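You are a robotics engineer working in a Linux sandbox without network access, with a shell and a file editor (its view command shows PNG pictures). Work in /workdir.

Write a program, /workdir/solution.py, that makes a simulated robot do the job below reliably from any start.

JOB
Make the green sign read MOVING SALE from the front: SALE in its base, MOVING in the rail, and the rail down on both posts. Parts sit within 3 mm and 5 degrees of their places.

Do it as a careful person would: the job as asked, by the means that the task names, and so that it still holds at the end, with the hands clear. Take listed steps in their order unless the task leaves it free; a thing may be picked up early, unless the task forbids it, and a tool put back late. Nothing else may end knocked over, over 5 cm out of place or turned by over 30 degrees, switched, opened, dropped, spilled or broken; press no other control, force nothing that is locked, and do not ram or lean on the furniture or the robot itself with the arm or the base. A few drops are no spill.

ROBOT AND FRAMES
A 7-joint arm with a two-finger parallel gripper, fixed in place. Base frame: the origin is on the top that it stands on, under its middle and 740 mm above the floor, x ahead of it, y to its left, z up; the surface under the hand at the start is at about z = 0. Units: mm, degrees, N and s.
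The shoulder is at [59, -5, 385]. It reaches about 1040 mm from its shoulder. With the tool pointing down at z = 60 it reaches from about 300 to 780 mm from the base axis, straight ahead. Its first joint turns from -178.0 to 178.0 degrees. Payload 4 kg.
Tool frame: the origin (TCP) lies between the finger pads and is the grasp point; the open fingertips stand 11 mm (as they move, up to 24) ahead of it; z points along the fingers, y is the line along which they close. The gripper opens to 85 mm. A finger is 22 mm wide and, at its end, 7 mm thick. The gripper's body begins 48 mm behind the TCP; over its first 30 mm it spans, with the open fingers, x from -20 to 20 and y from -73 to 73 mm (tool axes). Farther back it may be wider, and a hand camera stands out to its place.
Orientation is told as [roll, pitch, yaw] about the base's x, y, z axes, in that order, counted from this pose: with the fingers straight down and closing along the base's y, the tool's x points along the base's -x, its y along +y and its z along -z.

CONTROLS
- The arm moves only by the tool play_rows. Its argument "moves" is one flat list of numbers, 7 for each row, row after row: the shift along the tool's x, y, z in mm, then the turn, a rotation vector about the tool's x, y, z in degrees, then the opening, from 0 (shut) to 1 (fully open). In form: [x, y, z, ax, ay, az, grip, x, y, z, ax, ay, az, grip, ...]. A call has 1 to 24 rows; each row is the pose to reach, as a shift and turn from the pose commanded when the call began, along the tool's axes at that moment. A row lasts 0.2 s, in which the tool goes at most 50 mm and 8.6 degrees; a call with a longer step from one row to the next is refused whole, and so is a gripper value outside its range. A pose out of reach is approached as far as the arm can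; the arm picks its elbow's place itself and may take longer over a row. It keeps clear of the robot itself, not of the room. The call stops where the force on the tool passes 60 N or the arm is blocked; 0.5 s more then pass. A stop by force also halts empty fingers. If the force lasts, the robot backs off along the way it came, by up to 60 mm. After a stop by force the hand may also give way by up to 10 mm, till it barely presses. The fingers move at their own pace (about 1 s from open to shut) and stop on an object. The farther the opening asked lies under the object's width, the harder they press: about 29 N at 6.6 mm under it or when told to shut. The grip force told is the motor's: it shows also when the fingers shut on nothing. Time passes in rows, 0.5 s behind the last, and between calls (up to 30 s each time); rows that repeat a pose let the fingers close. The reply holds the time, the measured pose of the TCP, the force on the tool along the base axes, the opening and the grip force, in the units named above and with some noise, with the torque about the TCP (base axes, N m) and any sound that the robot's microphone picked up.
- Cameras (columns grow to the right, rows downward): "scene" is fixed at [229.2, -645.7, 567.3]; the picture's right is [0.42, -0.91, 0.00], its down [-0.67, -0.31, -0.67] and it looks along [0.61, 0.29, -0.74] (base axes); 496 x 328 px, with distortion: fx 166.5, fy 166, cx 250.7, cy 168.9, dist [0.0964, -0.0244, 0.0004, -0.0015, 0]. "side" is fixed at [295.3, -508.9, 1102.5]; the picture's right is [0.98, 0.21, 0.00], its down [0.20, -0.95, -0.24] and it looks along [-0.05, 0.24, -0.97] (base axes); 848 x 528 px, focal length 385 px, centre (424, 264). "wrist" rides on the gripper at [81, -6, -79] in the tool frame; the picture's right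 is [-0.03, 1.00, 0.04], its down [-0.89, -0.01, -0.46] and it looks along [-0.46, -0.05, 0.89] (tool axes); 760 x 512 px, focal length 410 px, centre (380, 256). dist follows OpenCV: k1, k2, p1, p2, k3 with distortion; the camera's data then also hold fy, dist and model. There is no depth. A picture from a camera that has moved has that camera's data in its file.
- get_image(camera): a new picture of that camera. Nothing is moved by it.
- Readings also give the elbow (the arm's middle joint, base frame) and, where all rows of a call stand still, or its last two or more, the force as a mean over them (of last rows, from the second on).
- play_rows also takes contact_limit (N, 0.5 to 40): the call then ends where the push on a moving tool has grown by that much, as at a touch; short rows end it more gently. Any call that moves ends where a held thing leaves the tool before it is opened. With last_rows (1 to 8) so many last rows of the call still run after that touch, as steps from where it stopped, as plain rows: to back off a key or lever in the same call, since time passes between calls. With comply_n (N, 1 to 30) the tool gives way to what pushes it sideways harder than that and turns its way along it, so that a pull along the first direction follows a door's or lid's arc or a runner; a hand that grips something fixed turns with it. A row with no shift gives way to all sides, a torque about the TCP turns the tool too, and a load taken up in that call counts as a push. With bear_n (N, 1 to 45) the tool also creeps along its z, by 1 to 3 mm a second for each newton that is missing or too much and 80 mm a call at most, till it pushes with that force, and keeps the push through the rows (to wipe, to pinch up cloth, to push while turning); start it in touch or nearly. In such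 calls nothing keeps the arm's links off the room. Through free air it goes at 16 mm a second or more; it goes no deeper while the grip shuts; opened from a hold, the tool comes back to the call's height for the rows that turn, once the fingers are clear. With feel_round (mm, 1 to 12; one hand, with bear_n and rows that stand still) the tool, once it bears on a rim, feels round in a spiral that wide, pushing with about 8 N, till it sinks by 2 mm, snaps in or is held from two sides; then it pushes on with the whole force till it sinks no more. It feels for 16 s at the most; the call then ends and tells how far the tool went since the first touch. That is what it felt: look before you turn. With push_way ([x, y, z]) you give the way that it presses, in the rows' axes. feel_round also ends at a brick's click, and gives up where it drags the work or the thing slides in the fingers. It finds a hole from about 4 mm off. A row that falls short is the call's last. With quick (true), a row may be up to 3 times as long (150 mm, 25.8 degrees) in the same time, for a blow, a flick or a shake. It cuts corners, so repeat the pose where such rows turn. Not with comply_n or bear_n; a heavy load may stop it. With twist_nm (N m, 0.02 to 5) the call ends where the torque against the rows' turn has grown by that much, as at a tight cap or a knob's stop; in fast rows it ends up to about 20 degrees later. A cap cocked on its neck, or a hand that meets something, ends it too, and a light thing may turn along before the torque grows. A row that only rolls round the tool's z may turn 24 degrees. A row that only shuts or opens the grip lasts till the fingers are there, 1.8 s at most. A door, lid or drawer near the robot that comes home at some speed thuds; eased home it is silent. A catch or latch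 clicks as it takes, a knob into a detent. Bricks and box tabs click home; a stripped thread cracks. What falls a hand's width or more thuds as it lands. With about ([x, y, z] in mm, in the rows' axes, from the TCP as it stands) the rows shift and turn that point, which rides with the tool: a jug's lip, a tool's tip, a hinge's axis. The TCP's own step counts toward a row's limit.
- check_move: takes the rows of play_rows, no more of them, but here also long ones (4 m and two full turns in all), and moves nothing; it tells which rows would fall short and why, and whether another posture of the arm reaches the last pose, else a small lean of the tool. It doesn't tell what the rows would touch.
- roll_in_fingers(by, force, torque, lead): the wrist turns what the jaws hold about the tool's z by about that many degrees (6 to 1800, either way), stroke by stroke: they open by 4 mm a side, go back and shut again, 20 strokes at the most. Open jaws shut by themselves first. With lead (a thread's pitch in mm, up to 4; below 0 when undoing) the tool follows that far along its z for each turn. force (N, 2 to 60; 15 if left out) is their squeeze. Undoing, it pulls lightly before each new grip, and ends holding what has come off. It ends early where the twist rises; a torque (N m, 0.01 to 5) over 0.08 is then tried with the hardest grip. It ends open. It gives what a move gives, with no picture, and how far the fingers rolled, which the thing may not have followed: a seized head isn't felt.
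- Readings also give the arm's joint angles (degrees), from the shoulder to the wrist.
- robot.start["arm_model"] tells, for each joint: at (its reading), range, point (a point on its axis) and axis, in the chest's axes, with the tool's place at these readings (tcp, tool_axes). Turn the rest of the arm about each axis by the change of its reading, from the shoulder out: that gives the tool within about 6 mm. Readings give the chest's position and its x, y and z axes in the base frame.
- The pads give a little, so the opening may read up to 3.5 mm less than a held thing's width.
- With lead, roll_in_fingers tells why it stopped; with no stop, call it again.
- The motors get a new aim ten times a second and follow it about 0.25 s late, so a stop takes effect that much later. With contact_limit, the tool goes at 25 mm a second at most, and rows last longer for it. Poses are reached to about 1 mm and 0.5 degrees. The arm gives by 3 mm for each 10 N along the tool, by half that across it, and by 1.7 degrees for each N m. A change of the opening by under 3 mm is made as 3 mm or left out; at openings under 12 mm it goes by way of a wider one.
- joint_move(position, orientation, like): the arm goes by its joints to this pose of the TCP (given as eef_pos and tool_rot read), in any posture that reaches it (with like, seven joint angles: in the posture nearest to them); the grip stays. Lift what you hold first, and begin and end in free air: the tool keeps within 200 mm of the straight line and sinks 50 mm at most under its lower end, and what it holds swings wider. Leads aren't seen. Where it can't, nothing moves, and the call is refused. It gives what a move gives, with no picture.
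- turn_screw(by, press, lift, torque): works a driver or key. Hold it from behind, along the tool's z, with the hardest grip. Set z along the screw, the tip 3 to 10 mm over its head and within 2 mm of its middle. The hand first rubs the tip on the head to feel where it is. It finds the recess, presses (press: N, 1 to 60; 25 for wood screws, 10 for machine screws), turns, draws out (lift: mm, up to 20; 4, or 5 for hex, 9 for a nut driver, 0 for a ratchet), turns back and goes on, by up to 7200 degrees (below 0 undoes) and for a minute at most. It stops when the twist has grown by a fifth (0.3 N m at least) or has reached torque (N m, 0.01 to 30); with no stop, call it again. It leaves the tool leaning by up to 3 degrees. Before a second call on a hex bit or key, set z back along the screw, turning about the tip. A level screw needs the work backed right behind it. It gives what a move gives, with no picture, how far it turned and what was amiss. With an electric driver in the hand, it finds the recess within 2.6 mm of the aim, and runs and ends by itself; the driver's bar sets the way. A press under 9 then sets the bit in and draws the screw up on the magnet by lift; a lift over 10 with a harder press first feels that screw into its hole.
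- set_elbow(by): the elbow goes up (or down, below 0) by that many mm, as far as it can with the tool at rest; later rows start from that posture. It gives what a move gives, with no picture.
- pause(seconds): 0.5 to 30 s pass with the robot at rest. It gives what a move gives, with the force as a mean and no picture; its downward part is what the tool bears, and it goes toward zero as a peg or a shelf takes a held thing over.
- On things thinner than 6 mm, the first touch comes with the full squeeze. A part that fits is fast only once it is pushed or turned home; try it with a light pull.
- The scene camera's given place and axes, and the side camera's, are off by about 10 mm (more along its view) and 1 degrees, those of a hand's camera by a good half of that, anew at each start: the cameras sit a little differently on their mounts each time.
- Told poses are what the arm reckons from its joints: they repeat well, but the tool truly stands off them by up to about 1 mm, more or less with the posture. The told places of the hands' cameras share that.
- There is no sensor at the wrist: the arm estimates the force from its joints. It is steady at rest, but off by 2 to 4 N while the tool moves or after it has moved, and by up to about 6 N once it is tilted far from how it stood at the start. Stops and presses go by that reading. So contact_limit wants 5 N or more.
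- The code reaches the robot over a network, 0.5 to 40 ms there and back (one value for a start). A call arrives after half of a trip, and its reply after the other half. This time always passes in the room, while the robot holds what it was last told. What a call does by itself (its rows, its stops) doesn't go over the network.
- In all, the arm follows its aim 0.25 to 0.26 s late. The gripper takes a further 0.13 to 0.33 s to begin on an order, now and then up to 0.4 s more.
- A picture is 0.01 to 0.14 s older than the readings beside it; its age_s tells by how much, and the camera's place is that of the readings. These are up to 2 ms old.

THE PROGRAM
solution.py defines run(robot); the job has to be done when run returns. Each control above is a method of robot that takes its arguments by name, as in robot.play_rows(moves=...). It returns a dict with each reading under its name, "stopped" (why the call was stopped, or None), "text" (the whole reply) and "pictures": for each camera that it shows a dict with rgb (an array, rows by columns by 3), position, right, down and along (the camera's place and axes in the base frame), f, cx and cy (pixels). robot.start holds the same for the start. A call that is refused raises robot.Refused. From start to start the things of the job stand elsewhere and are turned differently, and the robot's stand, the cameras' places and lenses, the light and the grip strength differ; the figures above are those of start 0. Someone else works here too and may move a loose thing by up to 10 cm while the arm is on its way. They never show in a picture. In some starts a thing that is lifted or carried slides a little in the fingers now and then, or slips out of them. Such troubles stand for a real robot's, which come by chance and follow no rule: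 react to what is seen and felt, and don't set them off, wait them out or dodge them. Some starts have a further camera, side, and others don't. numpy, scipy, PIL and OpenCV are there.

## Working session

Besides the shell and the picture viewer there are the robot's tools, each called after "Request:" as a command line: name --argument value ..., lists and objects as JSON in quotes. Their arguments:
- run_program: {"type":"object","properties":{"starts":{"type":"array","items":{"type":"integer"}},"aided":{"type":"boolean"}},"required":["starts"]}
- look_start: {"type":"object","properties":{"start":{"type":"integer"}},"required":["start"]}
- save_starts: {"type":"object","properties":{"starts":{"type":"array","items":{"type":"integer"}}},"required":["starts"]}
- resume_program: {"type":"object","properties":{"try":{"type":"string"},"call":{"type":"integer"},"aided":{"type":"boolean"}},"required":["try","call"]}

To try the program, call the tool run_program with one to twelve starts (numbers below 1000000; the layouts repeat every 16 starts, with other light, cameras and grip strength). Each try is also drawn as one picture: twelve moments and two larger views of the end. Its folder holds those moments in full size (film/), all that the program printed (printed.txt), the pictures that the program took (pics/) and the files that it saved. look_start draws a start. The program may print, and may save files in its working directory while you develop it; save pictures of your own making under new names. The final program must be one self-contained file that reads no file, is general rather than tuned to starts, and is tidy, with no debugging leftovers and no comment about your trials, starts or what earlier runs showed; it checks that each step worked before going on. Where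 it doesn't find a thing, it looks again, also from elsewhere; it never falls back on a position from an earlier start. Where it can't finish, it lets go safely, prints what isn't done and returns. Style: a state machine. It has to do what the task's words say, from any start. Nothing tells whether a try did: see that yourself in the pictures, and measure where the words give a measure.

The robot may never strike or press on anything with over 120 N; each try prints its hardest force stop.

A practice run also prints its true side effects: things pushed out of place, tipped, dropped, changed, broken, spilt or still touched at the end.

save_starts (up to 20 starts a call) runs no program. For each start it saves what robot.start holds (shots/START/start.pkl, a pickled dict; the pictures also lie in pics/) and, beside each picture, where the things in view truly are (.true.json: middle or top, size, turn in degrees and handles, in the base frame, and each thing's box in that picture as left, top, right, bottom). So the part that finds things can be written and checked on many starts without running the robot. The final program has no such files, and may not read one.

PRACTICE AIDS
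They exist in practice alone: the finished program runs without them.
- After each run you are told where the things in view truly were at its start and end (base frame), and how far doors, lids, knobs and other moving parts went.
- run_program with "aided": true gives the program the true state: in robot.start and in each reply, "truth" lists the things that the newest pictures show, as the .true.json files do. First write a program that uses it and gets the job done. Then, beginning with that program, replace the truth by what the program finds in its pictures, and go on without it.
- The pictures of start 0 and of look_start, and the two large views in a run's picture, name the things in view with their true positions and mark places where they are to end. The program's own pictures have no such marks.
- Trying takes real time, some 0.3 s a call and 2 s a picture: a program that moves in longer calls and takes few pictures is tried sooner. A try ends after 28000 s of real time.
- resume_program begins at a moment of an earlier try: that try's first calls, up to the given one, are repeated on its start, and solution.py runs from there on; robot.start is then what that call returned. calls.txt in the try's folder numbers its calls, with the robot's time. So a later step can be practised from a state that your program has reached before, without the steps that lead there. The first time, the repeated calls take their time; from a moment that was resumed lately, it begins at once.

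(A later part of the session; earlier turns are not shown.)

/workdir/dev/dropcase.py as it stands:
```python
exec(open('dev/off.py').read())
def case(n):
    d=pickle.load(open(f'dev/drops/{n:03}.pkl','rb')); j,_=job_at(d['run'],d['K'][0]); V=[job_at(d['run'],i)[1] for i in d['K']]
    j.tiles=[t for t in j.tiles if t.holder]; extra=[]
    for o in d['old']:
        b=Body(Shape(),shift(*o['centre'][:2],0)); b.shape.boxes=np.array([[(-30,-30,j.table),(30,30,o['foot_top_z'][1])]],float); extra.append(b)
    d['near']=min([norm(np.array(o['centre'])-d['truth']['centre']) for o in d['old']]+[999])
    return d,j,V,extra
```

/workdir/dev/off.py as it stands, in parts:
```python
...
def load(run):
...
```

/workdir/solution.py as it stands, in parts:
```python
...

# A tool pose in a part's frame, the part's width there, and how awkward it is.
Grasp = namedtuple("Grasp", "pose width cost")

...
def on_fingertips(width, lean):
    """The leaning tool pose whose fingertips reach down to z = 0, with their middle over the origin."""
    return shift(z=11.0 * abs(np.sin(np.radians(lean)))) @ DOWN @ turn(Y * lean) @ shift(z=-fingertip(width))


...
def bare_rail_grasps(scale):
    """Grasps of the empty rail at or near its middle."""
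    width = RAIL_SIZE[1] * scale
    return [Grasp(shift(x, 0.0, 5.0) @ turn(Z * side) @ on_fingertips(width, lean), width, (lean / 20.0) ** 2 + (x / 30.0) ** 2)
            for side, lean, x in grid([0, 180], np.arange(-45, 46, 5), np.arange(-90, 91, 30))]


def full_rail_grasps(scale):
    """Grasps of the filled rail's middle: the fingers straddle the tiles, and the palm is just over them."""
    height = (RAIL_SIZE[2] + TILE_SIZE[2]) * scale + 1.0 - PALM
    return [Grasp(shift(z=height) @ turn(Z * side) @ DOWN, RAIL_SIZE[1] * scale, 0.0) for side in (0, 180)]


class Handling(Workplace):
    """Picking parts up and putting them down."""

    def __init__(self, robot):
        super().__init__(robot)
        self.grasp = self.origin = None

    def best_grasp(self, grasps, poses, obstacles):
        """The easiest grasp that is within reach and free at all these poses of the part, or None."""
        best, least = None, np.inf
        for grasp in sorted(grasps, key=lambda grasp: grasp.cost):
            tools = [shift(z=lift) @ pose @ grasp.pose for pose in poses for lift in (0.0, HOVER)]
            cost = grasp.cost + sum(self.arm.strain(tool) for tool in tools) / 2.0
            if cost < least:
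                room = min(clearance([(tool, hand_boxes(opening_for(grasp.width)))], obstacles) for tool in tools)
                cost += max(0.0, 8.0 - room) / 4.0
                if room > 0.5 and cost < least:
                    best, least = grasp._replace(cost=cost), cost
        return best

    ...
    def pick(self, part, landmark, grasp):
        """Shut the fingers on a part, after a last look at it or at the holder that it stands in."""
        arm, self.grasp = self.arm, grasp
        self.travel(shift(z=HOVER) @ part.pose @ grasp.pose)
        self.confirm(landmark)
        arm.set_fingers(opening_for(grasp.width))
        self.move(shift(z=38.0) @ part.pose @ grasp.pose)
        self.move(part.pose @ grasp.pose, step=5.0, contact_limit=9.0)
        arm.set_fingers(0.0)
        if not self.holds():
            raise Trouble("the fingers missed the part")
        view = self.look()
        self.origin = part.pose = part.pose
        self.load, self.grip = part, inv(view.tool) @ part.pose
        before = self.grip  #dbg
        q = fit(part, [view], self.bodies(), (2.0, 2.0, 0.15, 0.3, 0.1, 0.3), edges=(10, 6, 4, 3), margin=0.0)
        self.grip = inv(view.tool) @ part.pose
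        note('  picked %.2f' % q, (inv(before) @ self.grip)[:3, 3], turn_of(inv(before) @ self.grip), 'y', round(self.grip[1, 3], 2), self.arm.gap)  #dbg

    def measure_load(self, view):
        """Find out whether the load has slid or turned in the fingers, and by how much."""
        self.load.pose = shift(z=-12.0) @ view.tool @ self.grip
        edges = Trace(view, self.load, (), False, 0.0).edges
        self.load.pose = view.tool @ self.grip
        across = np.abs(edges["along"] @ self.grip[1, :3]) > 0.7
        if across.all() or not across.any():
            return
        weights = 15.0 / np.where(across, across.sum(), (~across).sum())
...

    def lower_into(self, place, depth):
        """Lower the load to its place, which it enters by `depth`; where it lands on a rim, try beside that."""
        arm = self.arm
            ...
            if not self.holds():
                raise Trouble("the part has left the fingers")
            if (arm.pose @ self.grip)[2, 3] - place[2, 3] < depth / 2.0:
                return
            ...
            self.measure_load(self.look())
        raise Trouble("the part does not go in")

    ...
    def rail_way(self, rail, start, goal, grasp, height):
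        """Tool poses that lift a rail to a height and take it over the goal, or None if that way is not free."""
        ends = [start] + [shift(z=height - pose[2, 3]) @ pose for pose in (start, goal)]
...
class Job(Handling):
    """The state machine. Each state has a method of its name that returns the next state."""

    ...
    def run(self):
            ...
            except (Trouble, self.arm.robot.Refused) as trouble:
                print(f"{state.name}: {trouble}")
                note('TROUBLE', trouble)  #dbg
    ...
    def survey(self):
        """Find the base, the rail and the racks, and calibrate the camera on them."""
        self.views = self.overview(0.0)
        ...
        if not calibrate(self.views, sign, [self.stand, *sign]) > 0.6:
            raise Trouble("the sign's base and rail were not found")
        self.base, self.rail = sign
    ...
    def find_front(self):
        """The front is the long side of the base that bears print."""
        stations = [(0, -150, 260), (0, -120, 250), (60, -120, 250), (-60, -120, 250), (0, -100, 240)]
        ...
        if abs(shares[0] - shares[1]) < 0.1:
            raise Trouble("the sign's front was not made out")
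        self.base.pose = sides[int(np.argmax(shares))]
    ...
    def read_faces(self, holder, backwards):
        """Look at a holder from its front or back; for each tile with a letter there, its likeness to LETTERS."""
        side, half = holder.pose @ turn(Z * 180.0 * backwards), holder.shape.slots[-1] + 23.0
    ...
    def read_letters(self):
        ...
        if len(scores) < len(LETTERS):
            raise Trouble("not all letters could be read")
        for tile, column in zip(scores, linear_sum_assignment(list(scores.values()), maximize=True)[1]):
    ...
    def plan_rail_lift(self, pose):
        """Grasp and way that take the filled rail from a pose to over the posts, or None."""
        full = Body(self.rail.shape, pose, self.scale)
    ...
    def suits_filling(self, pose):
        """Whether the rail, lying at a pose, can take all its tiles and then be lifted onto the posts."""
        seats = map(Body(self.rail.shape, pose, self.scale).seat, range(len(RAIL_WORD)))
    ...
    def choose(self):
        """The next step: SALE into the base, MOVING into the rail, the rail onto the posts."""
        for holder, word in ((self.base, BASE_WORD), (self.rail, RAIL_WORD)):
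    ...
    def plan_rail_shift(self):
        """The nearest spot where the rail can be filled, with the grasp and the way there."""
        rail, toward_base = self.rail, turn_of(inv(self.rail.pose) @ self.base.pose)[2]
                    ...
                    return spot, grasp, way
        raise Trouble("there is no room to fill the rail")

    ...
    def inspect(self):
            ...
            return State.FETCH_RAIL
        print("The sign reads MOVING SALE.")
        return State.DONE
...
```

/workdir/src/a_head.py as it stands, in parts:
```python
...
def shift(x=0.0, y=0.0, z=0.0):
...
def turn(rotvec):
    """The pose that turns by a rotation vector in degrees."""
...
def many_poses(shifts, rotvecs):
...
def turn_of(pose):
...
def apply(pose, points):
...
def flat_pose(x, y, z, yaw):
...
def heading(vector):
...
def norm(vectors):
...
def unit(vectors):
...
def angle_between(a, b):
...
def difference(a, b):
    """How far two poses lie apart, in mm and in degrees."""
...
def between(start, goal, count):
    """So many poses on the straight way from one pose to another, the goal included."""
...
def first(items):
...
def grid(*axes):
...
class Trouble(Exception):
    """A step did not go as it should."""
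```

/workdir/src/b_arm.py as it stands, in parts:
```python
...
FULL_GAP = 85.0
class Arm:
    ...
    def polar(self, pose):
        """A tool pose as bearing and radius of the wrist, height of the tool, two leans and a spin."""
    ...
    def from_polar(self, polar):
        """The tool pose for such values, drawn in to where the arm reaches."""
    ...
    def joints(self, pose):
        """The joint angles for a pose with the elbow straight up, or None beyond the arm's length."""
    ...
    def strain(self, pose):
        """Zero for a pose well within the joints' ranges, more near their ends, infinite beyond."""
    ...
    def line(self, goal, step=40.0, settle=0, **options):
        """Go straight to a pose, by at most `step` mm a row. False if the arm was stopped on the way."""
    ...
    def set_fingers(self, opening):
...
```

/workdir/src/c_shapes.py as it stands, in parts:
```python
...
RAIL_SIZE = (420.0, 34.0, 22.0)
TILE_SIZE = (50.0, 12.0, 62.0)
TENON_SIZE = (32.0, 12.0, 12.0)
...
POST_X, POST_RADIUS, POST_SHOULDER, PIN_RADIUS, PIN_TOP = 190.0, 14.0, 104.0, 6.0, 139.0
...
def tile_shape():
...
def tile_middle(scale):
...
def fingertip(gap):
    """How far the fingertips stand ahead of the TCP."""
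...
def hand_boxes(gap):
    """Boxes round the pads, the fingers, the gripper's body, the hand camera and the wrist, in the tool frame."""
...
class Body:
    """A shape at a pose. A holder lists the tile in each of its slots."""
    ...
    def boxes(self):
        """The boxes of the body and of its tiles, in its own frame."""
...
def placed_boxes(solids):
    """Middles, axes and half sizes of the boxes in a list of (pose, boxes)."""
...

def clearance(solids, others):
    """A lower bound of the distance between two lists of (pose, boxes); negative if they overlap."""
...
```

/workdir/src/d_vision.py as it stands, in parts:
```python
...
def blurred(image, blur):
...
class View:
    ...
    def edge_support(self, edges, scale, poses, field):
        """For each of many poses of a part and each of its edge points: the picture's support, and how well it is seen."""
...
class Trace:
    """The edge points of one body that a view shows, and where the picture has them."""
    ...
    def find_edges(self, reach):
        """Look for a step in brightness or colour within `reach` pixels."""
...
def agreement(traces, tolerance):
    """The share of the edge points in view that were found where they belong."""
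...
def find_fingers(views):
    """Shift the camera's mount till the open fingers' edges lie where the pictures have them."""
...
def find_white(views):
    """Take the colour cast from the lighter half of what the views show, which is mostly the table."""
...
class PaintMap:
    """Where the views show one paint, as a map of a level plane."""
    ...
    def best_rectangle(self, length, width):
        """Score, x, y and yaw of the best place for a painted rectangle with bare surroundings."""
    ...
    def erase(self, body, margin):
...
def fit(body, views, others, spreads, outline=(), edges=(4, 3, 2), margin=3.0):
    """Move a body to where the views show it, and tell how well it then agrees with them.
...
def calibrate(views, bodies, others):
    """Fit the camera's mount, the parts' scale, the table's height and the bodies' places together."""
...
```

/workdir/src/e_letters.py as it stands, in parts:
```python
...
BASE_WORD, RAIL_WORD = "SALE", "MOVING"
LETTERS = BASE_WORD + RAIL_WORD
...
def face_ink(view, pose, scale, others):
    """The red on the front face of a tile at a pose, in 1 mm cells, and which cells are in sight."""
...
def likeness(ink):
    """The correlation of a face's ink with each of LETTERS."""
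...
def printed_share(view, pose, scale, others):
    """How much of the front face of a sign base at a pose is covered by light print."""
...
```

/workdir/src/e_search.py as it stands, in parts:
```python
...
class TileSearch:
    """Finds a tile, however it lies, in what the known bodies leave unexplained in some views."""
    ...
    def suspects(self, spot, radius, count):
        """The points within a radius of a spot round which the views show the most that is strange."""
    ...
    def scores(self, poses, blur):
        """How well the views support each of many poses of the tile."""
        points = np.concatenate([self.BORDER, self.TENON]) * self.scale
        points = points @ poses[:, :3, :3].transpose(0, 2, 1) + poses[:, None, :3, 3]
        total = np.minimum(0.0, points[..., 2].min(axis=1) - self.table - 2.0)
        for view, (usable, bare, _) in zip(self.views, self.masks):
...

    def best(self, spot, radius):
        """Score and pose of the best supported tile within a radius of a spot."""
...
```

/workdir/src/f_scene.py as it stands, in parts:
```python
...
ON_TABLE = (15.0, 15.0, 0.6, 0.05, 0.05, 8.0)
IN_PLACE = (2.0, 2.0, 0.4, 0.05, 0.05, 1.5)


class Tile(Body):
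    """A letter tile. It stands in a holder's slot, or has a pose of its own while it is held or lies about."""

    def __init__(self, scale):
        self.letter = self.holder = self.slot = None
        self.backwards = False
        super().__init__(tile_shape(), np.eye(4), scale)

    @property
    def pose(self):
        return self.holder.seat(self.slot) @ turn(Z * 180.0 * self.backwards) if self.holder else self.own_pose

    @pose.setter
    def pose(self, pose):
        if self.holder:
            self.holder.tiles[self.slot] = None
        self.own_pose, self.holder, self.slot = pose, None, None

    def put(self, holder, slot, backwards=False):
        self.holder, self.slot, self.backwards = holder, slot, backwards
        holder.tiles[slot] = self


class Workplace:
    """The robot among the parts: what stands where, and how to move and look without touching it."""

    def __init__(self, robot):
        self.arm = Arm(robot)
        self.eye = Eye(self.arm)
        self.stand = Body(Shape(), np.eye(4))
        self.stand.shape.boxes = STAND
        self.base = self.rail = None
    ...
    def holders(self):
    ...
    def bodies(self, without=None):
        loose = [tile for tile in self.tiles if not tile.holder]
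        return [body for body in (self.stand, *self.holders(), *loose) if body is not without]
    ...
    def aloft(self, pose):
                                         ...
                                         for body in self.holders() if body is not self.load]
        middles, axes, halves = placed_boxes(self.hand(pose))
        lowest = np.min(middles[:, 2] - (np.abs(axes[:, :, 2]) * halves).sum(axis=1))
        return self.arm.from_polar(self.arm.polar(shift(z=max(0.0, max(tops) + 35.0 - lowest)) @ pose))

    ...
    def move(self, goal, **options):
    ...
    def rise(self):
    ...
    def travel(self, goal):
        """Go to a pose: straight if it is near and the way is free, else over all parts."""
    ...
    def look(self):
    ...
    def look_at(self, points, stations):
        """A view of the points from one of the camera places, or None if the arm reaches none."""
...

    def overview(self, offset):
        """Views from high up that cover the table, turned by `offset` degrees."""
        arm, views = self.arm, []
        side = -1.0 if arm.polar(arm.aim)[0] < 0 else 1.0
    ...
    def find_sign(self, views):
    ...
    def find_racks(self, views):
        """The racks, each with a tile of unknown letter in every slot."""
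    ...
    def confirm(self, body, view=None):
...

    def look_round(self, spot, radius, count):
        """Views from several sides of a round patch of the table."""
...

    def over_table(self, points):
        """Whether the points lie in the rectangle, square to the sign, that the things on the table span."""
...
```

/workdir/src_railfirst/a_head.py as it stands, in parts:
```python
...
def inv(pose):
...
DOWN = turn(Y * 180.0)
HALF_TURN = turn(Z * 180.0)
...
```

```bash
cd /workdir && cp -r src src_v2 && python3 - <<'E'
import re
def sub(f,a,b,n=1):
    s=open(f).read(); assert s.count(a)>=1,(f,a); open(f,'w').write(s.replace(a,b) if n==0 else s.replace(a,b,n))
f='src/c_shapes.py'
sub(f,'''def clearance(solids, others):''','''def lowest(solids):
    """The height of the lowest corner in a list of (pose, boxes)."""
    middles, axes, halves = placed_boxes(solids)
    return np.min(middles[:, 2] - (np.abs(axes[:, :, 2]) * halves).sum(axis=1))


def clearance(solids, others):''')
f='src/e_search.py'
sub(f,'''        """How well the views support each of many poses of the tile."""''','''        """How well the views support each of many poses of the tile. In doubt, a hidden tenon is underneath."""''')
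sub(f,"total = np.minimum(0.0, points[..., 2].min(axis=1) - self.table - 2.0)","total = np.minimum(0.0, points[..., 2].min(axis=1) - self.table - 2.0) + 5.0 * np.minimum(0.0, poses[:, 2, 2])")
s=open(f).read(); i=s.index('    def best(self, spot, radius):')
open(f,'w').write(s[:i]+'''    def candidates(self, spot, radius):
        """Scores and poses of possible tiles at a spot and within a radius of it, the best first."""
        points = [spot, *self.suspects(spot, radius, int(np.sqrt(radius / 7.0)))]
        return sorted(map(self.best_near, points), key=first, reverse=True) if self.views else []


''')
f='src/f_scene.py'
s=open(f).read(); i=s.index('class Tile(Body):'); k=s.index('class Workplace:')
open(f,'w').write(s[:i]+'''class Tile(Body):
    """A letter tile. It stands in a holder's slot, or has a pose of its own while it is held or lies about.

    An astray tile is not known to be at its pose, and has to be looked for.
    """

    def __init__(self, scale):
        self.letter = self.holder = self.slot = None
        self.backwards = self.astray = False
        super().__init__(tile_shape(), np.eye(4), scale)

    @property
    def pose(self):
        return self.holder.seat(self.slot) @ turn(Z * 180.0 * self.backwards) if self.holder else self.own_pose

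    @pose.setter
    def pose(self, pose):
        self.own_pose = pose

    def put(self, holder, slot, backwards=False):
        self.holder, self.slot, self.backwards, self.astray = holder, slot, backwards, False
        holder.tiles[slot] = self

    def go_astray(self):
        self.own_pose = self.pose
        if self.holder:
            self.holder.tiles[self.slot] = None
        self.holder, self.slot, self.astray = None, None, True


'''+s[k:])
sub(f,"IN_PLACE = (2.0, 2.0, 0.4, 0.05, 0.05, 1.5)\n","IN_PLACE = (2.0, 2.0, 0.4, 0.05, 0.05, 1.5)\nIN_FINGERS = (2.0, 2.0, 0.15, 0.3, 0.1, 0.3)\nANY_WAY = (2.0, 2.0, 2.0, 3.0, 3.0, 3.0)\n")
sub(f,"loose = [tile for tile in self.tiles if not tile.holder]","loose = [tile for tile in self.tiles if tile is self.load or not (tile.holder or tile.astray)]")
sub(f,'''        middles, axes, halves = placed_boxes(self.hand(pose))
        lowest = np.min(middles[:, 2] - (np.abs(axes[:, :, 2]) * halves).sum(axis=1))
        return self.arm.from_polar(self.arm.polar(shift(z=max(0.0, max(tops) + 35.0 - lowest)) @ pose))''',
'''        lift = max(0.0, max(tops) + 35.0 - lowest(self.hand(pose)))
        return self.arm.from_polar(self.arm.polar(shift(z=lift) @ pose))

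    def resting(self, part, pose):
        """The pose, lowered or raised till the part touches the table."""
        return shift(z=self.table - lowest([(pose, part.boxes())])) @ pose

    def rail_place(self):
        return self.base.pose @ shift(z=POST_SHOULDER * self.scale)''')
s=open(f).read(); i=s.index('    def look_round(self'); k=s.index('    def over_table(')
open(f,'w').write(s[:i]+'''    def relocate(self, body, views):
        """Find a holder anew: where it was, where the views show its paint or, if it is the rail, on the posts."""
        paint, before = PaintMap(views, body.shape.paint, self.table + 16.0), body.pose
        for other in (self.base, *self.racks):
            if other is not body:
                paint.erase(other, 10.0)
        _, x, y, yaw = paint.best_rectangle(*np.multiply(body.shape.size[:2], self.scale))
        yaw += 180.0 * (turn(Z * yaw)[:3, 0] @ before[:3, 0] < 0)
        guesses, fits = [self.resting(body, flat_pose(*before[:3, 3], heading(before[:, 0]))), flat_pose(x, y, self.table, yaw)], []
        if body is self.rail:
            guesses += [self.rail_place(), self.base.pose @ shift(z=PIN_TOP * self.scale)]
        for body.pose in guesses:
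            quality = fit(body, views, self.bodies(), ON_TABLE, (14, 8, 4))
            fits.append((quality - difference(before, body.pose)[0] / 600.0, quality, body.pose))
        _, quality, body.pose = max(fits, key=first)
        note('  relocate', body.shape.size[0], np.array([f[1] for f in fits]), difference(before, body.pose))  #dbg
        if quality < 0.45:
            body.pose = before
            raise Trouble("a part was not found again")

    def look_round(self, spot, radius):
        """Views from four sides of a level, round patch."""
        ring, views = np.array([turn(Z * angle)[:3, 0] for angle in range(0, 360, 45)]), []
        for angle in heading(spot) + np.arange(45.0, 360.0, 90.0):
            stations = [spot + apply(turn(Z * (angle + aside)), [out, 0.0, 170.0 + 1.3 * radius + up])
                        for out, up in ((120, 0), (80, 0), (40, 40)) for aside in (0, 25, -25)]
            views.append(self.look_at(spot + radius * ring, stations))
        return [view for view in views if view]

    def likely_spots(self, spot):
        """Where to look closely for a tile: at a spot, then at what looks like a tile farther and farther round it."""
        yield spot
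        for x, y in ((0, 0), (200, 0), (0, 200), (0, -200), (-200, 0)):
            middle = np.array([spot[0] + x, spot[1] + y, self.table + 15.0])
            search = TileSearch(self.look_round(middle, 100.0), self.bodies(), self.table, self.scale)
            for score, pose in search.candidates(middle, 280.0)[:3]:
                note('  wide', score, pose[:3, 3])  #dbg
                if score > 15.0:
                    yield (pose @ tile_middle(self.scale))[:3, 3]

    def locate(self, tile):
        """Find where and how an astray tile lies."""
        for spot in self.likely_spots((tile.pose @ tile_middle(self.scale))[:3, 3]):
            views = self.look_round(spot, 50.0)
            for score, pose in TileSearch(views, self.bodies(), self.table, self.scale).candidates(spot, 70.0):
                found = Body(tile.shape, pose, self.scale)
                q = fit(found, views, self.bodies(), ANY_WAY, edges=(3, 2, 2))
                note('  close', len(views), score, q, found.pose[:3, 3], found.pose[2, :3])  #dbg
                if score * q > 24.0:
                    self.record(tile, found.pose, views)
                    return
        raise Trouble(f"the letter {tile.letter} was not found")

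    def record(self, tile, pose, views):
        """Take over a tile's found pose: its front is where the ink is, and it may lie level or stand in a slot."""
        def ink(side):
            faces = [face_ink(view, side, self.scale, self.bodies()) for view in views]
            return sum(np.sum((red - 0.04) * seen) for red, seen in faces)

        pose = max((pose, pose @ HALF_TURN), key=ink)
        up, middle = pose[2, :3], tile_middle(self.scale)
        level = pose @ middle @ turn(np.degrees(np.cross(np.round(up), up))) @ inv(middle)
        if angle_between(np.round(up), up) < 4.0 and difference(level, self.resting(tile, level))[0] < 4.0:
            pose = self.resting(tile, level)
        tile.pose, tile.astray = pose, False
        for holder in self.holders():
            for slot, backwards in itertools.product(range(len(holder.tiles)), (False, True)):
                distance, angle = difference(pose, holder.seat(slot) @ turn(Z * 180.0 * backwards))
                if distance < 3.0 and angle < 5.0 and not holder.tiles[slot]:
                    tile.put(holder, slot, backwards)

'''+s[k:].rstrip()+'''

    def free_spots(self, part):
        """Bare places of the table, with x pointing away from the robot: roomy, handy and near the part first."""
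        spots, obstacles = [], self.obstacles(part)[1:]
        for bearing, radius in grid(np.arange(-100, 101, 5), np.arange(330, 651, 40)):
            spot = flat_pose(*self.arm.shoulder[:2], self.table, bearing) @ shift(radius)
            room = clearance([(spot, np.zeros((1, 2, 3)))], obstacles)
            if room > 55.0 and self.over_table([spot[:3, 3]]):
                spots.append((abs(radius - 480.0) / 4.0 + difference(spot, part.pose)[0] / 20.0 - min(room, 150.0), spot))
        return [spot for _, spot in sorted(spots, key=first)]


''')
E
cat > src/g_job.py <<'E'
# ---------------------------------------------------------------- handling parts

HOVER = 75.0
PALM = 48.0
MOST_LEAN = 61.0
FEEL_STEPS = [(0, 0), (0, 0), (2, 0), (-2, 0), (0, 1.6), (0, -1.6), (4, 0), (-4, 0),
              (2, 1.6), (-2, 1.6), (2, -1.6), (-2, -1.6)]

# How a tile can rest on a free spot, the most useful way first: upright, lying across the arm, upside down.
RESTS = [[turn(Z * yaw) for yaw in range(0, 360, 30)],
         [turn(X * tilt) @ turn(Z * roll) for tilt in (-90, 90) for roll in range(0, 360, 90)],
         [turn(Z * yaw) @ DOWN for yaw in (-90, 90)]]

# A tool pose in a part's frame, the part's width there, and how awkward it is.
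Grasp = namedtuple("Grasp", "pose width cost")


def note(*a): pass  #dbg


def opening_for(width):
    return min(width + 15.0, FULL_GAP)


def backed(tool, distance):
    """The tool, drawn back as steeply upwards as it can go without moving across its fingers."""
    return shift(*distance * unit(Z - tool[2, 1] * tool[:3, 1])) @ tool


def on_fingertips(width, lean):
    """The leaning tool pose whose fingertips reach down to z = 0, with their middle over the origin."""
    return shift(z=11.0 * abs(np.sin(np.radians(lean)))) @ DOWN @ turn(Y * lean) @ shift(z=-fingertip(width))


def top_grasps(scale, most_lean=45):
    """Grasps of a tile by its faces, from above, which leave room for its neighbours."""
    pivot = shift(z=TILE_SIZE[2] * scale - 12.0)
    return [Grasp(pivot @ turn(Z * side) @ DOWN @ turn(Y * lean) @ shift(z=-7.0), TILE_SIZE[1] * scale, (lean / 20.0) ** 2)
            for side, lean in grid([0, 180], np.arange(-most_lean, most_lean + 1, 5))]


def all_tile_grasps(scale):
    """Grasps of a tile from all round: by its faces, across its width and across its length."""
    width, thick, height = np.multiply(TILE_SIZE, scale)
    tenon, grasps = TENON_SIZE[2] * scale, []
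    for side, lean, short in grid([0, 180], np.arange(0, 360, 5), [0, 12]):
        pose = turn(Z * side) @ turn(Y * lean) @ shift(z=-fingertip(thick) - short)
        grasps.append(Grasp(tile_middle(scale) @ pose, thick, short / 6.0))
    for face, side, off, lean, deeper in grid([-90, 90], range(0, 360, 90), [-10, 0, 10], range(-85, 86, 10), [-2, 8]):
        across = height + tenon if side % 180 == 0 else width
        pose = turn(X * face) @ turn(Z * side) @ shift(off, 0.0, -thick / 2.0 - deeper) @ on_fingertips(across, lean)
        grasps.append(Grasp(shift(z=(height - tenon) / 2.0) @ pose, across, (across + abs(off) - deeper) / 15.0))
    return grasps


def bare_rail_grasps(scale):
    """Grasps of the empty rail at or near its middle."""
    width = RAIL_SIZE[1] * scale
    return [Grasp(shift(x, 0.0, 5.0) @ turn(Z * side) @ on_fingertips(width, lean), width, (lean / 20.0) ** 2 + (x / 30.0) ** 2)
            for side, lean, x in grid([0, 180], np.arange(-45, 46, 5), np.arange(-90, 91, 30))]


def full_rail_grasps(scale):
    """Grasps of the filled rail's middle: the fingers straddle the tiles, and the palm is just over them."""
    height = (RAIL_SIZE[2] + TILE_SIZE[2]) * scale + 1.0 - PALM
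    return [Grasp(shift(z=height) @ turn(Z * side) @ DOWN, RAIL_SIZE[1] * scale, 0.0) for side in (0, 180)]


class Handling(Workplace):
    """Picking parts up and putting them down."""

    def __init__(self, robot):
        super().__init__(robot)
        self.grasp = self.origin = None

    def best_grasp(self, grasps, poses, obstacles):
        """The easiest grasp that is within reach and free at all these poses of the part, or None."""
        best, least = None, np.inf
        for grasp in sorted(grasps, key=lambda grasp: grasp.cost):
            lean = max(angle_between((pose @ grasp.pose)[:3, 2], -Z) for pose in poses)
            cost = grasp.cost + (lean / 30.0) ** 2
            if lean > MOST_LEAN or cost > least:
                continue
            tools = [backed(pose @ grasp.pose, distance) for pose in poses for distance in (0.0, 25.0, HOVER)]
            cost += sum(self.arm.strain(tool) for tool in tools) / 3.0
            if cost < least:
                hand = np.concatenate([hand_boxes(opening_for(grasp.width)), hand_boxes(grasp.width + 2.0)[[0, 4]]])
                room = min(clearance([(tool, hand)], obstacles) for tool in tools)
                cost += max(0.0, 8.0 - room) / 4.0
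                if room > 0.5 and cost < least:
                    best, least = grasp._replace(cost=cost), cost
        return best

    def plan_parking(self, tile, grasps, seat):
        """A grasp and a place on the table that bring a tile nearer to being taken to its seat."""
        obstacles, spots = self.obstacles(tile), self.free_spots(tile)[:24:3]
        for rests, spot in itertools.product(RESTS, spots):
            plans = []
            for place in (self.resting(tile, spot @ rest) for rest in rests):
                steps = [self.best_grasp(grasps, [place], obstacles)]
                if steps[0] and rests is RESTS[0]:
                    steps.append(self.best_grasp(top_grasps(self.scale), [place, seat], obstacles))
                if all(steps):
                    plans.append((sum(step.cost for step in steps), steps[0], place))
            if plans:
                return min(plans, key=first)[1:]
        raise Trouble(f"the letter {tile.letter} is out of reach")

    def holds(self):
        return self.arm.opening == 0.0 and abs(self.arm.gap - self.grasp.width) < 4.0

    def pick(self, part, grasp):
        """Go down to a part from over it, shut the fingers, see how it sits in them and lift it a little."""
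        arm, self.grasp, self.origin = self.arm, grasp, part.pose
        arm.set_fingers(opening_for(grasp.width))
        self.move(backed(part.pose @ grasp.pose, 38.0))
        self.move(part.pose @ grasp.pose, step=5.0, contact_limit=9.0)
        arm.set_fingers(0.0)
        if not self.holds():
            raise Trouble("the fingers missed the part")
        view = self.look()
        q = fit(part, [view], self.bodies(), IN_FINGERS, edges=(10, 6, 4, 3), margin=0.0)
        self.load, self.grip = part, inv(view.tool) @ part.pose
        note('  picked %.2f' % q, (inv(self.origin) @ part.pose)[:3, 3], turn_of(inv(self.origin) @ part.pose), 'y', round(self.grip[1, 3], 2), self.arm.gap)  #dbg
        self.move(shift(z=15.0) @ arm.aim, step=5.0)

    def measure_load(self, view):
        """Find out whether the load has slid or turned in the fingers, and by how much."""
        self.load.pose = shift(z=-12.0) @ view.tool @ self.grip
        edges = Trace(view, self.load, (), False, 0.0).edges
        self.load.pose = view.tool @ self.grip
        across = np.abs(edges["along"] @ self.grip[1, :3]) > 0.7
        if across.all() or not across.any():
            return
        weights = 15.0 / np.where(across, across.sum(), (~across).sum())
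        down, pads = view.tool[2, :3] * [-1.0, 0.0, -1.0], shift(z=fingertip(view.gap) - 12.0)
        steps = grid(np.arange(-14.0, 26.0, 0.5), np.arange(-3.0, 3.1, 0.5), np.arange(-9.0, 9.1, 0.75))
        grips = pads @ many_poses(steps[:, :2] @ [down, np.cross(Y, down)], steps[:, 2:] * Y) @ inv(pads) @ self.grip
        distance = np.median(norm(apply(self.load.pose, edges["point"] * self.scale) - view.pose[:3, 3]))
        support, seen = view.edge_support(edges, self.scale, view.tool @ grips, blurred(view.edge_field, 0.4 * view.focal / distance))
        scores = np.where(seen, support, 0.5) @ weights - np.abs(steps) @ [0.06, 0.5, 0.2] - 3.0 * steps.any(axis=1)
        self.grip = grips[np.argmax(scores)]
        self.load.pose = view.tool @ self.grip
        note('  load', steps[np.argmax(scores)], self.arm.gap)  #dbg

    def carry_over(self, place):
        """Take the load over a place; the view from there."""
        self.rise()
        self.travel(shift(z=HOVER + 10.0) @ place @ inv(self.grip))
        view = self.look()
        self.measure_load(view)
        return view

    def lower_into(self, place, depth):
        """Lower the load to its place, which it enters by `depth`; where it lands on a rim, try beside that."""
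        arm = self.arm
        for x, y in FEEL_STEPS:
            home = place @ shift(x, y) @ inv(self.grip)
            self.move(shift(z=depth + 6.0) @ home, step=20.0, settle=1)
            arm.line(shift(z=-2.5) @ home, step=2.5, contact_limit=16.0)
            note('  lower', x, y, (inv(place) @ arm.pose @ self.grip)[:3, 3], place[:3, :3].T @ arm.force, bool(arm.reading['stopped']))  #dbg
            if not self.holds():
                raise Trouble("the part has left the fingers")
            if (arm.pose @ self.grip)[2, 3] - place[2, 3] < depth / 2.0:
                return
            self.move(shift(z=HOVER) @ home, step=15.0)
            self.measure_load(self.look())
        raise Trouble("the part does not go in")

    def let_go(self):
        """Open the fingers and back off."""
        arm = self.arm
        if self.load:
            self.load.pose, self.load = arm.pose @ self.grip, None
        arm.set_fingers(arm.opening or opening_for(max(arm.gap, self.grasp.width)))
        self.move(arm.from_polar(arm.polar(backed(arm.aim, HOVER))), step=25.0)
        arm.set_fingers(FULL_GAP)

    def rail_way(self, rail, start, goal, grasp, height):
        """Tool poses that lift a rail to a height and take it over the goal, or None if that way is not free."""
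        ends = [start] + [shift(z=height - pose[2, 3]) @ pose for pose in (start, goal)]
        obstacles = self.obstacles(self.rail)[1:]

        def room(pose):
            return clearance([(pose, rail.boxes()), (pose @ grasp.pose, hand_boxes(grasp.width))], obstacles)

        margin = min(6.0, room(start) - 1.0)
        for pose in between(*ends[:2], 6) + between(*ends[1:], 12):
            if self.arm.strain(pose @ grasp.pose) == np.inf or room(pose) < margin:
                return None
        return [pose @ grasp.pose for pose in ends[1:]]


# ---------------------------------------------------------------- the job

State = Enum("State", "SURVEY FIND_FRONT READ_LETTERS CHOOSE FIND_TILE FETCH_TILE PARK_TILE SEAT_TILE "
                      "SHIFT_RAIL FETCH_RAIL SEAT_RAIL INSPECT RECOVER GIVE_UP DONE")
MOST_DETOURS = 24


class Job(Handling):
    """The state machine. Each state has a method of its name that returns the next state."""

    def __init__(self, robot):
        super().__init__(robot)
        self.views, self.detours = [], 0
        self.tile = self.place = None

    def run(self):
        state = State.SURVEY
        while state is not State.DONE:
            if state in (State.RECOVER, State.PARK_TILE, State.SHIFT_RAIL):
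                self.detours += 1
                state = state if self.detours <= MOST_DETOURS else State.GIVE_UP
            note(state.name, self.arm.reading['time_s'])  #dbg
            try:
                state = getattr(self, state.name.lower())()
            except (Trouble, self.arm.robot.Refused) as trouble:
                print(f"{state.name}: {trouble}")
                note('TROUBLE', trouble)  #dbg
                state = State.DONE if state is State.GIVE_UP else State.RECOVER

    def survey(self):
        """Find the base, the rail and the racks, and calibrate the camera on them."""
        self.views, self.racks, self.tiles = self.overview(self.detours), [], []
        find_white(self.views)
        find_fingers(self.views)
        sign = self.find_sign(self.views)
        if not calibrate(self.views, sign, [self.stand, *sign]) > 0.6:
            raise Trouble("the sign's base and rail were not found")
        self.base, self.rail = sign
        self.scale, self.table = self.base.scale, self.base.pose[2, 3]
        self.racks = self.find_racks(self.views)
        return State.FIND_FRONT

    def find_front(self):
        """The front is the long side of the base that bears print."""
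        stations = [(0, -150, 260), (0, -120, 250), (60, -120, 250), (-60, -120, 250), (0, -100, 240)]
        views = [self.look_at(apply(side, grid([-70, 0, 70], [-50], [15])), apply(side, stations))
                 for side in (self.base.pose, self.base.pose @ HALF_TURN)]
        q = calibrate(self.views + [view for view in views if view], self.holders(), self.bodies())
        self.scale, self.table = self.base.scale, self.base.pose[2, 3]
        sides = [self.base.pose, self.base.pose @ HALF_TURN]
        shares = np.nan_to_num([printed_share(view, side, self.scale, self.bodies()) if view else np.nan
                                for view, side in zip(views, sides)], nan=0.2)
        note('front', q, shares, self.scale, self.table, self.eye.mount[:3, 3], self.views[0].focal)  #dbg
        if abs(shares[0] - shares[1]) < 0.1:
            raise Trouble("the sign's front was not made out")
        self.base.pose = sides[int(np.argmax(shares))]
        if self.rail.pose[:3, 0] @ self.base.pose[:3, 0] < 0:
            self.rail.pose = self.rail.pose @ HALF_TURN
        return State.READ_LETTERS

    def read_faces(self, holder, backwards):
        """Look at a holder from its front or back; for each tile with a letter there, its likeness to LETTERS."""
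        side, half = holder.pose @ turn(Z * 180.0 * backwards), holder.shape.slots[-1] + 23.0
        stations = np.array([(0, -115, 225), (0, -85, 220), (70, -100, 220), (-70, -100, 220), (130, -80, 200),
                             (-130, -80, 200), (0, -150, 300), (0, -110, 300)]) * max(1.0, half / 140.0)
        corners = grid(np.linspace(-half, half, 7), [-6], holder.shape.size[2] + np.array([3, 58]))
        view = self.look_at(apply(side, corners), apply(side, stations))
        if view is None:
            return {}
        self.confirm(holder, view)
        scores = {}
        for tile in filter(None, holder.tiles):
            ink, seen = face_ink(view, holder.seat(tile.slot) @ turn(Z * 180.0 * backwards), self.scale, self.bodies())
            if seen.mean() > 0.8 and ink.mean() > 0.04 and likeness(ink).max() > 0.7:
                scores[tile] = likeness(ink)
        note('  read', [(LETTERS[s.argmax()], round(float(s.max()), 2)) for s in scores.values()])  #dbg
        return scores

    def read_letters(self):
        """Find each tile's letter and the way that it faces. A last one that cannot be read has the letter left over."""
        tiles, scores = [tile for rack in self.racks for tile in rack.tiles], {}
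        for toward in (1.0, -1.0):
            for rack in sorted(self.racks, key=lambda rack: toward * heading(rack.pose[:3, 3])):
                if not all(tile in scores for tile in rack.tiles):
                    backwards = toward * rack.pose[:3, 1] @ self.base.pose[:3, 1] > 0
                    for tile, score in self.read_faces(rack, backwards).items():
                        scores[tile], tile.backwards = score, backwards
        if len(scores) < len(tiles) - 1:
            raise Trouble("the letters could not be read")
        rows = [scores.get(tile, np.zeros(len(LETTERS))) for tile in tiles]
        for tile, column in zip(tiles, linear_sum_assignment(rows, maximize=True)[1]):
            tile.letter, tile.scale = LETTERS[column], self.scale
            if tile not in scores:
                tile.go_astray()
        self.tiles = sorted(tiles, key=lambda tile: LETTERS.index(tile.letter))
        return State.CHOOSE

    def home_of(self, tile):
        """The holder and the slot where a tile belongs."""
        holder, word = (self.base, BASE_WORD) if tile.letter in BASE_WORD else (self.rail, RAIL_WORD)
        return holder, word.index(tile.letter)

    def seat_of(self, tile):
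        holder, slot = self.home_of(tile)
        return holder.seat(slot)

    def open_tiles(self):
        return [tile for tile in self.tiles if tile.backwards or (tile.holder, tile.slot) != self.home_of(tile)]

    def rail_is_up(self):
        return difference(self.rail.pose, self.rail_place())[0] < 3.0

    def plan_rail_lift(self, pose):
        """Grasp and way that take the filled rail from a pose to over the posts, or None."""
        full = Body(self.rail.shape, pose, self.scale)
        full.tiles = self.tiles[len(BASE_WORD):]
        grasp = self.best_grasp(full_rail_grasps(self.scale), [pose, self.rail_place()], self.obstacles(self.rail))
        way = grasp and self.rail_way(full, pose, self.rail_place(), grasp, self.table + PIN_TOP * self.scale + 25.0)
        return way and (grasp, way)

    def suits_filling(self, pose):
        """Whether the rail, lying at a pose, can take all its tiles and then be lifted onto the posts."""
        seats = map(Body(self.rail.shape, pose, self.scale).seat, range(len(RAIL_WORD)))
        grasps, obstacles = top_grasps(self.scale, 20), self.obstacles(self.rail)
        return self.plan_rail_lift(pose) and all(self.best_grasp(grasps, [seat], obstacles) for seat in seats)

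    def choose(self):
        """The next step: SALE into the base, MOVING into the rail, the rail onto the posts."""
        if not self.open_tiles():
            return State.INSPECT
        tile = self.tile = max(self.open_tiles(), key=lambda tile: tile.astray)
        if tile.astray:
            return State.FIND_TILE
        if tile.letter in RAIL_WORD:
            begun = any(self.rail.tiles) or not tile.holder
            reachable = self.best_grasp(top_grasps(self.scale), [self.seat_of(tile)], self.obstacles(tile))
            if not (reachable if begun else self.suits_filling(self.rail.pose)):
                return State.SHIFT_RAIL
        return State.FETCH_TILE

    def find_tile(self):
        self.locate(self.tile)
        return State.CHOOSE

    def fetch_tile(self):
        """Pick the tile up: for its seat if it stands upright and one grasp serves, else to be parked on the table."""
        tile, seat, obstacles = self.tile, self.seat_of(self.tile), self.obstacles(self.tile)
        grasp = tile.pose[2, 2] > 0.99 and self.best_grasp(top_grasps(self.scale), [tile.pose, seat], obstacles)
        onward = State.SEAT_TILE if grasp else State.PARK_TILE
        if not grasp:
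            grasps = [self.best_grasp([grasp], [tile.pose], self.obstacles()) for grasp in all_tile_grasps(self.scale)]
            grasp, self.place = self.plan_parking(tile, list(filter(None, grasps)), seat)
            note('PARK', self.place[:3, 3], self.place[2, :3], self.arm.joints(self.place @ grasp.pose))  #dbg
        note('TILE', tile.letter, grasp.width, grasp.cost, self.arm.joints(tile.pose @ grasp.pose), 'lean', angle_between((tile.pose @ grasp.pose)[:3, 2], -Z))  #dbg
        self.travel(backed(tile.pose @ grasp.pose, HOVER))
        if tile.holder:
            self.confirm(tile.holder)
        tile.go_astray()
        self.pick(tile, grasp)
        return onward

    def park_tile(self):
        self.carry_over(self.place)
        self.lower_into(self.place, 36.0)
        self.let_go()
        return State.FIND_TILE

    def seat_tile(self):
        holder, slot = self.home_of(self.tile)
        self.confirm(holder, self.carry_over(holder.seat(slot)))
        self.lower_into(holder.seat(slot), TENON_SIZE[2] * self.scale)
        self.let_go()
        self.tile.put(holder, slot)
        view = self.look()
        self.confirm(holder, view)
        note('  seated', agreement([Trace(view, self.tile, (), False).find_edges(4)], 3.0))  #dbg
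        return State.CHOOSE

    def plan_rail_shift(self):
        """The nearest spot where the rail can be filled, with the grasp and the way there."""
        rail, toward_base = self.rail, turn_of(inv(self.rail.pose) @ self.base.pose)[2]
        grasps = full_rail_grasps(self.scale) if any(rail.tiles) else bare_rail_grasps(self.scale)
        steps = sorted(grid(*[np.arange(-300, 301, 20)] * 2, [0.0, toward_base, -12.0, 12.0]), key=norm)
        for lift, (x, y, yaw) in itertools.product((15.0, PIN_TOP + 25.0), steps):
            spot = self.resting(rail, rail.pose @ flat_pose(x, y, 0.0, yaw))
            if (self.over_table(apply(spot, rail.boxes()[0]))
                    and clearance([(spot, rail.boxes())], self.obstacles(rail)[1:]) > 15.0
                    and all(self.suits_filling(spot @ shift(y=off)) for off in (-8.0, 8.0))):
                grasp = self.best_grasp(grasps, [rail.pose, spot], self.obstacles(rail))
                way = grasp and self.rail_way(rail, rail.pose, spot, grasp, self.table + lift)
                if way:
                    note('SHIFT', x, y, yaw, grasp.cost, lift)  #dbg
                    return spot, grasp, way
        raise Trouble("there is no room to fill the rail")

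    def pick_rail(self, grasp):
        self.travel(backed(self.rail.pose @ grasp.pose, HOVER))
        self.confirm(self.rail)
        self.pick(self.rail, grasp)

    def shift_rail(self):
        """Lay the rail where the arm can fill it and lift it."""
        spot, grasp, way = self.plan_rail_shift()
        self.pick_rail(grasp)
        for pose in way:
            self.move(pose, step=15.0)
        self.lower_into(spot, 8.0)
        self.let_go()
        self.rail.pose = spot
        self.confirm(self.rail)
        return State.CHOOSE

    def fetch_rail(self):
        """Lift the filled rail and take it over the posts."""
        plan = self.plan_rail_lift(self.rail.pose)
        if not plan:
            return State.SHIFT_RAIL
        grasp, (lifted, _) = plan
        self.pick_rail(grasp)
        self.move(lifted, step=30.0, settle=1)
        view = self.look()
        self.measure_load(view)
        self.confirm(self.base, view)
        for pose in (self.origin, self.rail_place()):
            self.move(shift(z=self.table + PIN_TOP * self.scale + 25.0 - pose[2, 3]) @ pose @ inv(self.grip), step=20.0)
        return State.SEAT_RAIL

    def seat_rail(self):
        self.measure_load(self.look())
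        self.lower_into(self.rail_place(), (PIN_TOP - POST_SHOULDER) * self.scale + 4.0)
        self.let_go()
        self.rail.pose = self.rail_place()
        return State.INSPECT

    def inspect(self):
        """Read both words from the front, and look closely at any letter that does not show as it should."""
        for holder in (self.base, self.rail):
            scores = self.read_faces(holder, False)
            for tile in list(holder.tiles):
                if tile not in scores or LETTERS[scores[tile].argmax()] != tile.letter:
                    tile.go_astray()
                    self.locate(tile)
        if self.open_tiles():
            return State.CHOOSE
        if not self.rail_is_up():
            return State.FETCH_RAIL
        self.rise()
        print("The sign reads MOVING SALE.")
        return State.DONE

    def recover(self):
        """Free the hand or keep a tile that it holds, and see anew where everything stands."""
        arm, part = self.arm, self.load
        if part and not self.holds():
            part.pose, self.load = self.resting(part, arm.pose @ self.grip), None
        elif part and part is self.rail:
            self.move(shift(z=15.0) @ arm.aim, step=10.0)
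            self.move(shift(z=(arm.aim @ self.grip - self.origin)[2, 3]) @ self.origin @ inv(self.grip), step=15.0)
            self.lower_into(self.origin, 30.0)
        if self.load not in self.tiles and arm.opening < FULL_GAP:
            self.let_go()
        if not self.tiles:
            return State.SURVEY
        self.rise()
        views = self.overview(self.detours)
        for holder in self.holders():
            self.relocate(holder, views)
        if self.load:
            grasp = self.grasp._replace(pose=inv(self.grip))
            _, self.place = self.plan_parking(part, [grasp], self.seat_of(part))
            return State.PARK_TILE
        return State.CHOOSE

    def give_up(self):
        """Say what is left to do, set any load down on what is under it, and back off."""
        left = [f"letter {tile.letter}" for tile in self.open_tiles()] if self.tiles else ["all letters"]
        left += [] if self.rail and self.rail_is_up() else ["the rail on the posts"]
        print("Not done:", ", ".join(left) or "the last check")
        if self.load and self.holds():
            self.arm.line(shift(z=self.table - self.arm.aim[2, 3]) @ self.arm.aim, step=5.0, contact_limit=12.0)
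        self.let_go()
        self.rise()
        return State.DONE


def run(robot):
    Job(robot).run()
E
python3 - <<'E'
def sub(f,a,b,n=1):
    s=open(f).read(); assert s.count(a)>=1,(f,a); open(f,'w').write(s.replace(a,b) if n==0 else s.replace(a,b,n))
f='/workdir/src/f_scene.py'
sub(f,'''    def overview(self, offset):
        """Views from high up that cover the table, turned by `offset` degrees."""
        arm, views = self.arm, []''','''    def overview(self, attempt):
        """Views from high up that cover the table, from other places at each attempt."""
        arm, views, offset = self.arm, [], 16.0 * np.sin(2.0 * attempt)''')
E
cat > /tmp/t15.py <<'E'
exec(open('dev/dropcase.py').read())
cv2.setNumThreads(1)
def one(a):
    n,pose,err=a
    d,j,V,extra=case(n)
    t=Tile(j.scale); t.letter=next(l for l in LETTERS if l not in [x.letter for x in j.tiles]); t.astray=True; j.tiles.append(t)
    j.record(t,pose,V); t0=time.time()
    G=list(filter(None,[j.best_grasp([g],[t.pose],j.obstacles()) for g in all_tile_grasps(j.scale)])); t1=time.time()
    try:
        g,p=j.plan_parking(t,G,j.seat_of(t)); r=['w %.0f cost %.1f'%(g.width,g.cost),p[2,:3],'leans %.0f %.0f'%tuple(angle_between((q@g.pose)[:3,2],-Z) for q in (t.pose,p)),p[:2,3].round()]
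    except Trouble as e: r=['FAIL',len(j.free_spots(t)),bool(j.best_grasp(top_grasps(j.scale),[j.seat_of(t)],j.obstacles(t)))]
    print(n,t.pose[2,:3],'r %.0f z %.0f'%(norm(t.pose[:2,3]-j.arm.shoulder[:2]),(t.pose@tile_middle(j.scale))[2,3]-j.table),len(G),*r,'t %.0f %.0f'%(t1-t0,time.time()-t1),flush=True)
from multiprocessing import Pool
A=pickle.load(open('dev/dropposes.pkl','rb'))
if sys.argv[1:]: A=[a for a in A if str(a[0]) in sys.argv[1:]]
with Pool(2) as p: p.map(one,A,chunksize=4)
E
timeout 570 python3 /tmp/t15.py 2>&1 | sort -n
```

```text
0 [-0.89  0.07  0.44] r 365 z 36 32 w 12 cost 4.4 [0. 0. 1.] leans 19 45 [ 520. -168.] t 0 0
2 [-0. -1.  0.] r 814 z 6 10 w 49 cost 8.8 [ 0. -1.  0.] leans 25 25 [  60. -490.] t 0 0
3 [0.16 0.91 0.39] r 638 z 24 35 w 49 cost 7.8 [0. 0. 1.] leans 33 35 [  60. -490.] t 0 0
4 [-0.  1.  0.] r 462 z 6 87 w 49 cost 9.7 [0. 0. 1.] leans 45 45 [ 520. -168.] t 0 0
5 [ 0. -1.  0.] r 536 z 6 4 w 73 cost 8.1 [ 0. -1.  0.] leans 5 5 [ 558. -181.] t 1 0
6 [0. 1. 0.] r 404 z 6 24 w 49 cost 9.9 [0. 0. 1.] leans 35 55 [ 405. -289.] t 0 0
7 [ 1. -0.  0.] r 469 z 23 168 w 11 cost 6.3 [0. 0. 1.] leans 45 45 [ 504. -207.] t 0 0
8 [ 1. -0. -0.] r 394 z 23 112 w 11 cost 6.3 [0. 0. 1.] leans 45 45 [ 504. -207.] t 0 0
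9 [ 0.05  0.96 -0.28] r 401 z 15 44 w 46 cost 6.6 [-0.  1.  0.] leans 12 5 [ 504. -207.] t 1 0
10 [ 0. -1.  0.] r 507 z 6 89 w 46 cost 6.5 [ 0. -1.  0.] leans 5 5 [ 504. -207.] t 0 0
13 [-0.  1.  0.] r 548 z 6 84 w 46 cost 11.5 [0. 0. 1.] leans 35 55 [ 572. -137.] t 0 0
14 [ 0.95  0.08 -0.32] r 474 z 33 88 w 11 cost 8.4 [0. 0. 1.] leans 49 60 [406. 347.] t 0 0
15 [0. 1. 0.] r 458 z 6 15 w 70 cost 8.0 [0. 1. 0.] leans 5 5 [406. 347.] t 0 0
16 [-0.4   0.85  0.35] r 268 z 26 0 FAIL 47 True t 0 0
18 [-0.  1.  0.] r 649 z 6 80 w 47 cost 9.6 [0. 0. 1.] leans 45 45 [ 504. -207.] t 0 0
20 [ 0.22 -0.92 -0.33] r 264 z 22 27 w 73 cost 9.3 [ 0. -1.  0.] leans 21 5 [ 495. -116.] t 1 0
21 [1. 0. 0.] r 414 z 25 96 w 12 cost 1.8 [1. 0. 0.] leans 0 0 [484. 245.] t 0 0
22 [-0.  1.  0.] r 545 z 6 66 w 49 cost 6.6 [-0.  1.  0.] leans 5 5 [484. 245.] t 0 0
23 [-0.  1.  0.] r 599 z 6 3 w 50 cost 7.1 [-0.  1.  0.] leans 15 15 [668.  53.] t 0 0
24 [ 0. -0.  1.] r 547 z 43 137 w 12 cost 1.8 [0. 0. 1.] leans 0 0 [668.  53.] t 0 0
25 [ 1.   -0.01  0.01] r 387 z 47 86 w 74 cost 6.2 [1. 0. 0.] leans 5 5 [668.  53.] t 0 0
27 [0.26 0.94 0.22] r 370 z 21 39 w 50 cost 8.8 [0. 0. 1.] leans 35 45 [630.   0.] t 0 0
28 [0.14 0.94 0.3 ] r 420 z 21 16 w 50 cost 8.2 [0. 0. 1.] leans 38 35 [630.   0.] t 0 0
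29 [ 0. -1.  0.] r 287 z 6 0 FAIL 31 True t 0 0
30 [0. 1. 0.] r 667 z 6 55 w 48 cost 9.6 [0. 0. 1.] leans 45 45 [628. -50.] t 0 0
31 [-0.  1.  0.] r 552 z 6 19 w 71 cost 8.0 [-0.  1.  0.] leans 5 5 [628. -50.] t 0 0
32 [ 0.44 -0.9   0.01] r 194 z 16 0 FAIL 31 True t 0 0
33 [ 0.01  0.34 -0.94] r 418 z 52 37 w 48 cost 4.7 [-0.  0. -1.] leans 15 5 [628. -50.] t 0 0
34 [ 0.02 -1.   -0.04] r 452 z 27 85 w 48 cost 9.8 [0. 0. 1.] leans 47 45 [628. -50.] t 0 0
35 [0. 0. 1.] r 439 z 41 90 w 11 cost 1.8 [0. 0. 1.] leans 0 0 [435. 375.] t 0 0
36 [ 0.21 -0.95  0.24] r 164 z 18 6 w 71 cost 12.4 [ 0. -1.  0.] leans 27 35 [435. 375.] t 0 0
38 [ 0.11 -0.94  0.31] r 277 z 19 5 w 48 cost 7.6 [ 0. -1.  0.] leans 15 5 [435. 375.] t 0 0
39 [-0.5  -0.25  0.83] r 370 z 67 52 w 48 cost 5.6 [0. 0. 1.] leans 32 5 [540. 224.] t 1 0
40 [0. 1. 0.] r 618 z 6 18 w 48 cost 6.5 [0. 1. 0.] leans 5 5 [540. 224.] t 0 0
41 [-0.  1.  0.] r 336 z 6 42 w 48 cost 7.0 [0. 1. 0.] leans 15 15 [540. 224.] t 0 0
42 [-0. -1. -0.] r 223 z 6 9 w 48 cost 9.8 [0. 0. 1.] leans 35 55 [540. 224.] t 0 0
43 [ 0. -1.  0.] r 375 z 6 33 w 48 cost 6.5 [ 0. -1.  0.] leans 5 5 [540. 224.] t 0 0
44 [-0.  0.  1.] r 721 z 41 92 w 11 cost 1.8 [0. 0. 1.] leans 5 5 [540. 224.] t 0 0
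46 [ 0. -1.  0.] r 599 z 6 21 w 74 cost 8.2 [ 0. -1.  0.] leans 5 5 [504. 207.] t 0 0
47 [-0.  0.  1.] r 503 z 43 172 w 12 cost 1.7 [0. 0. 1.] leans 0 0 [504. 207.] t 0 0
48 [-1.  0.  0.] r 263 z 25 20 w 12 cost 2.7 [-1. -0.  0.] leans 20 20 [504. 207.] t 0 0
49 [-0.86  0.52 -0.  ] r 342 z 25 17 w 74 cost 9.0 [-1. -0.  0.] leans 4 35 [504. 207.] t 0 0
50 [-0.  1.  0.] r 296 z 6 14 w 74 cost 8.6 [0. 1. 0.] leans 15 15 [504. 207.] t 0 0
52 [-0. -1.  0.] r 695 z 6 70 w 47 cost 9.7 [0. 0. 1.] leans 35 55 [572. 137.] t 0 0
53 [ 0.02  0.9  -0.44] r 375 z 18 3 w 47 cost 8.2 [-0.  1.  0.] leans 31 5 [520. 167.] t 0 0
55 [ 0.83 -0.01  0.56] r 280 z 36 16 w 11 cost 6.1 [0. 0. 1.] leans 16 40 [520. 167.] t 0 0
56 [-1. -0. -0.] r 585 z 23 32 w 69 cost 5.9 [-1. -0.  0.] leans 5 5 [572. 137.] t 0 0
57 [-0. -0.  1.] r 719 z 60 112 w 11 cost 1.8 [0. 0. 1.] leans 5 5 [572. 137.] t 0 0
59 [-0. -1.  0.] r 590 z 6 44 w 49 cost 6.6 [ 0. -1.  0.] leans 5 5 [484. 245.] t 0 0
60 [ 0.  1. -0.] r 337 z 6 29 w 49 cost 9.9 [0. 0. 1.] leans 35 55 [484. 245.] t 0 0
61 [-0.09  0.95 -0.29] r 179 z 20 0 FAIL 34 True t 0 0
62 [ 0. -1.  0.] r 330 z 6 0 FAIL 33 True t 0 0
63 [-0.5  -0.87  0.01] r 132 z 17 2 w 73 cost 11.8 [ 0. -1.  0.] leans 25 5 [483. 154.] t 0 0
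64 [ 0. -1.  0.] r 569 z 6 87 w 49 cost 6.6 [ 0. -1.  0.] leans 5 5 [484. 245.] t 0 0
```

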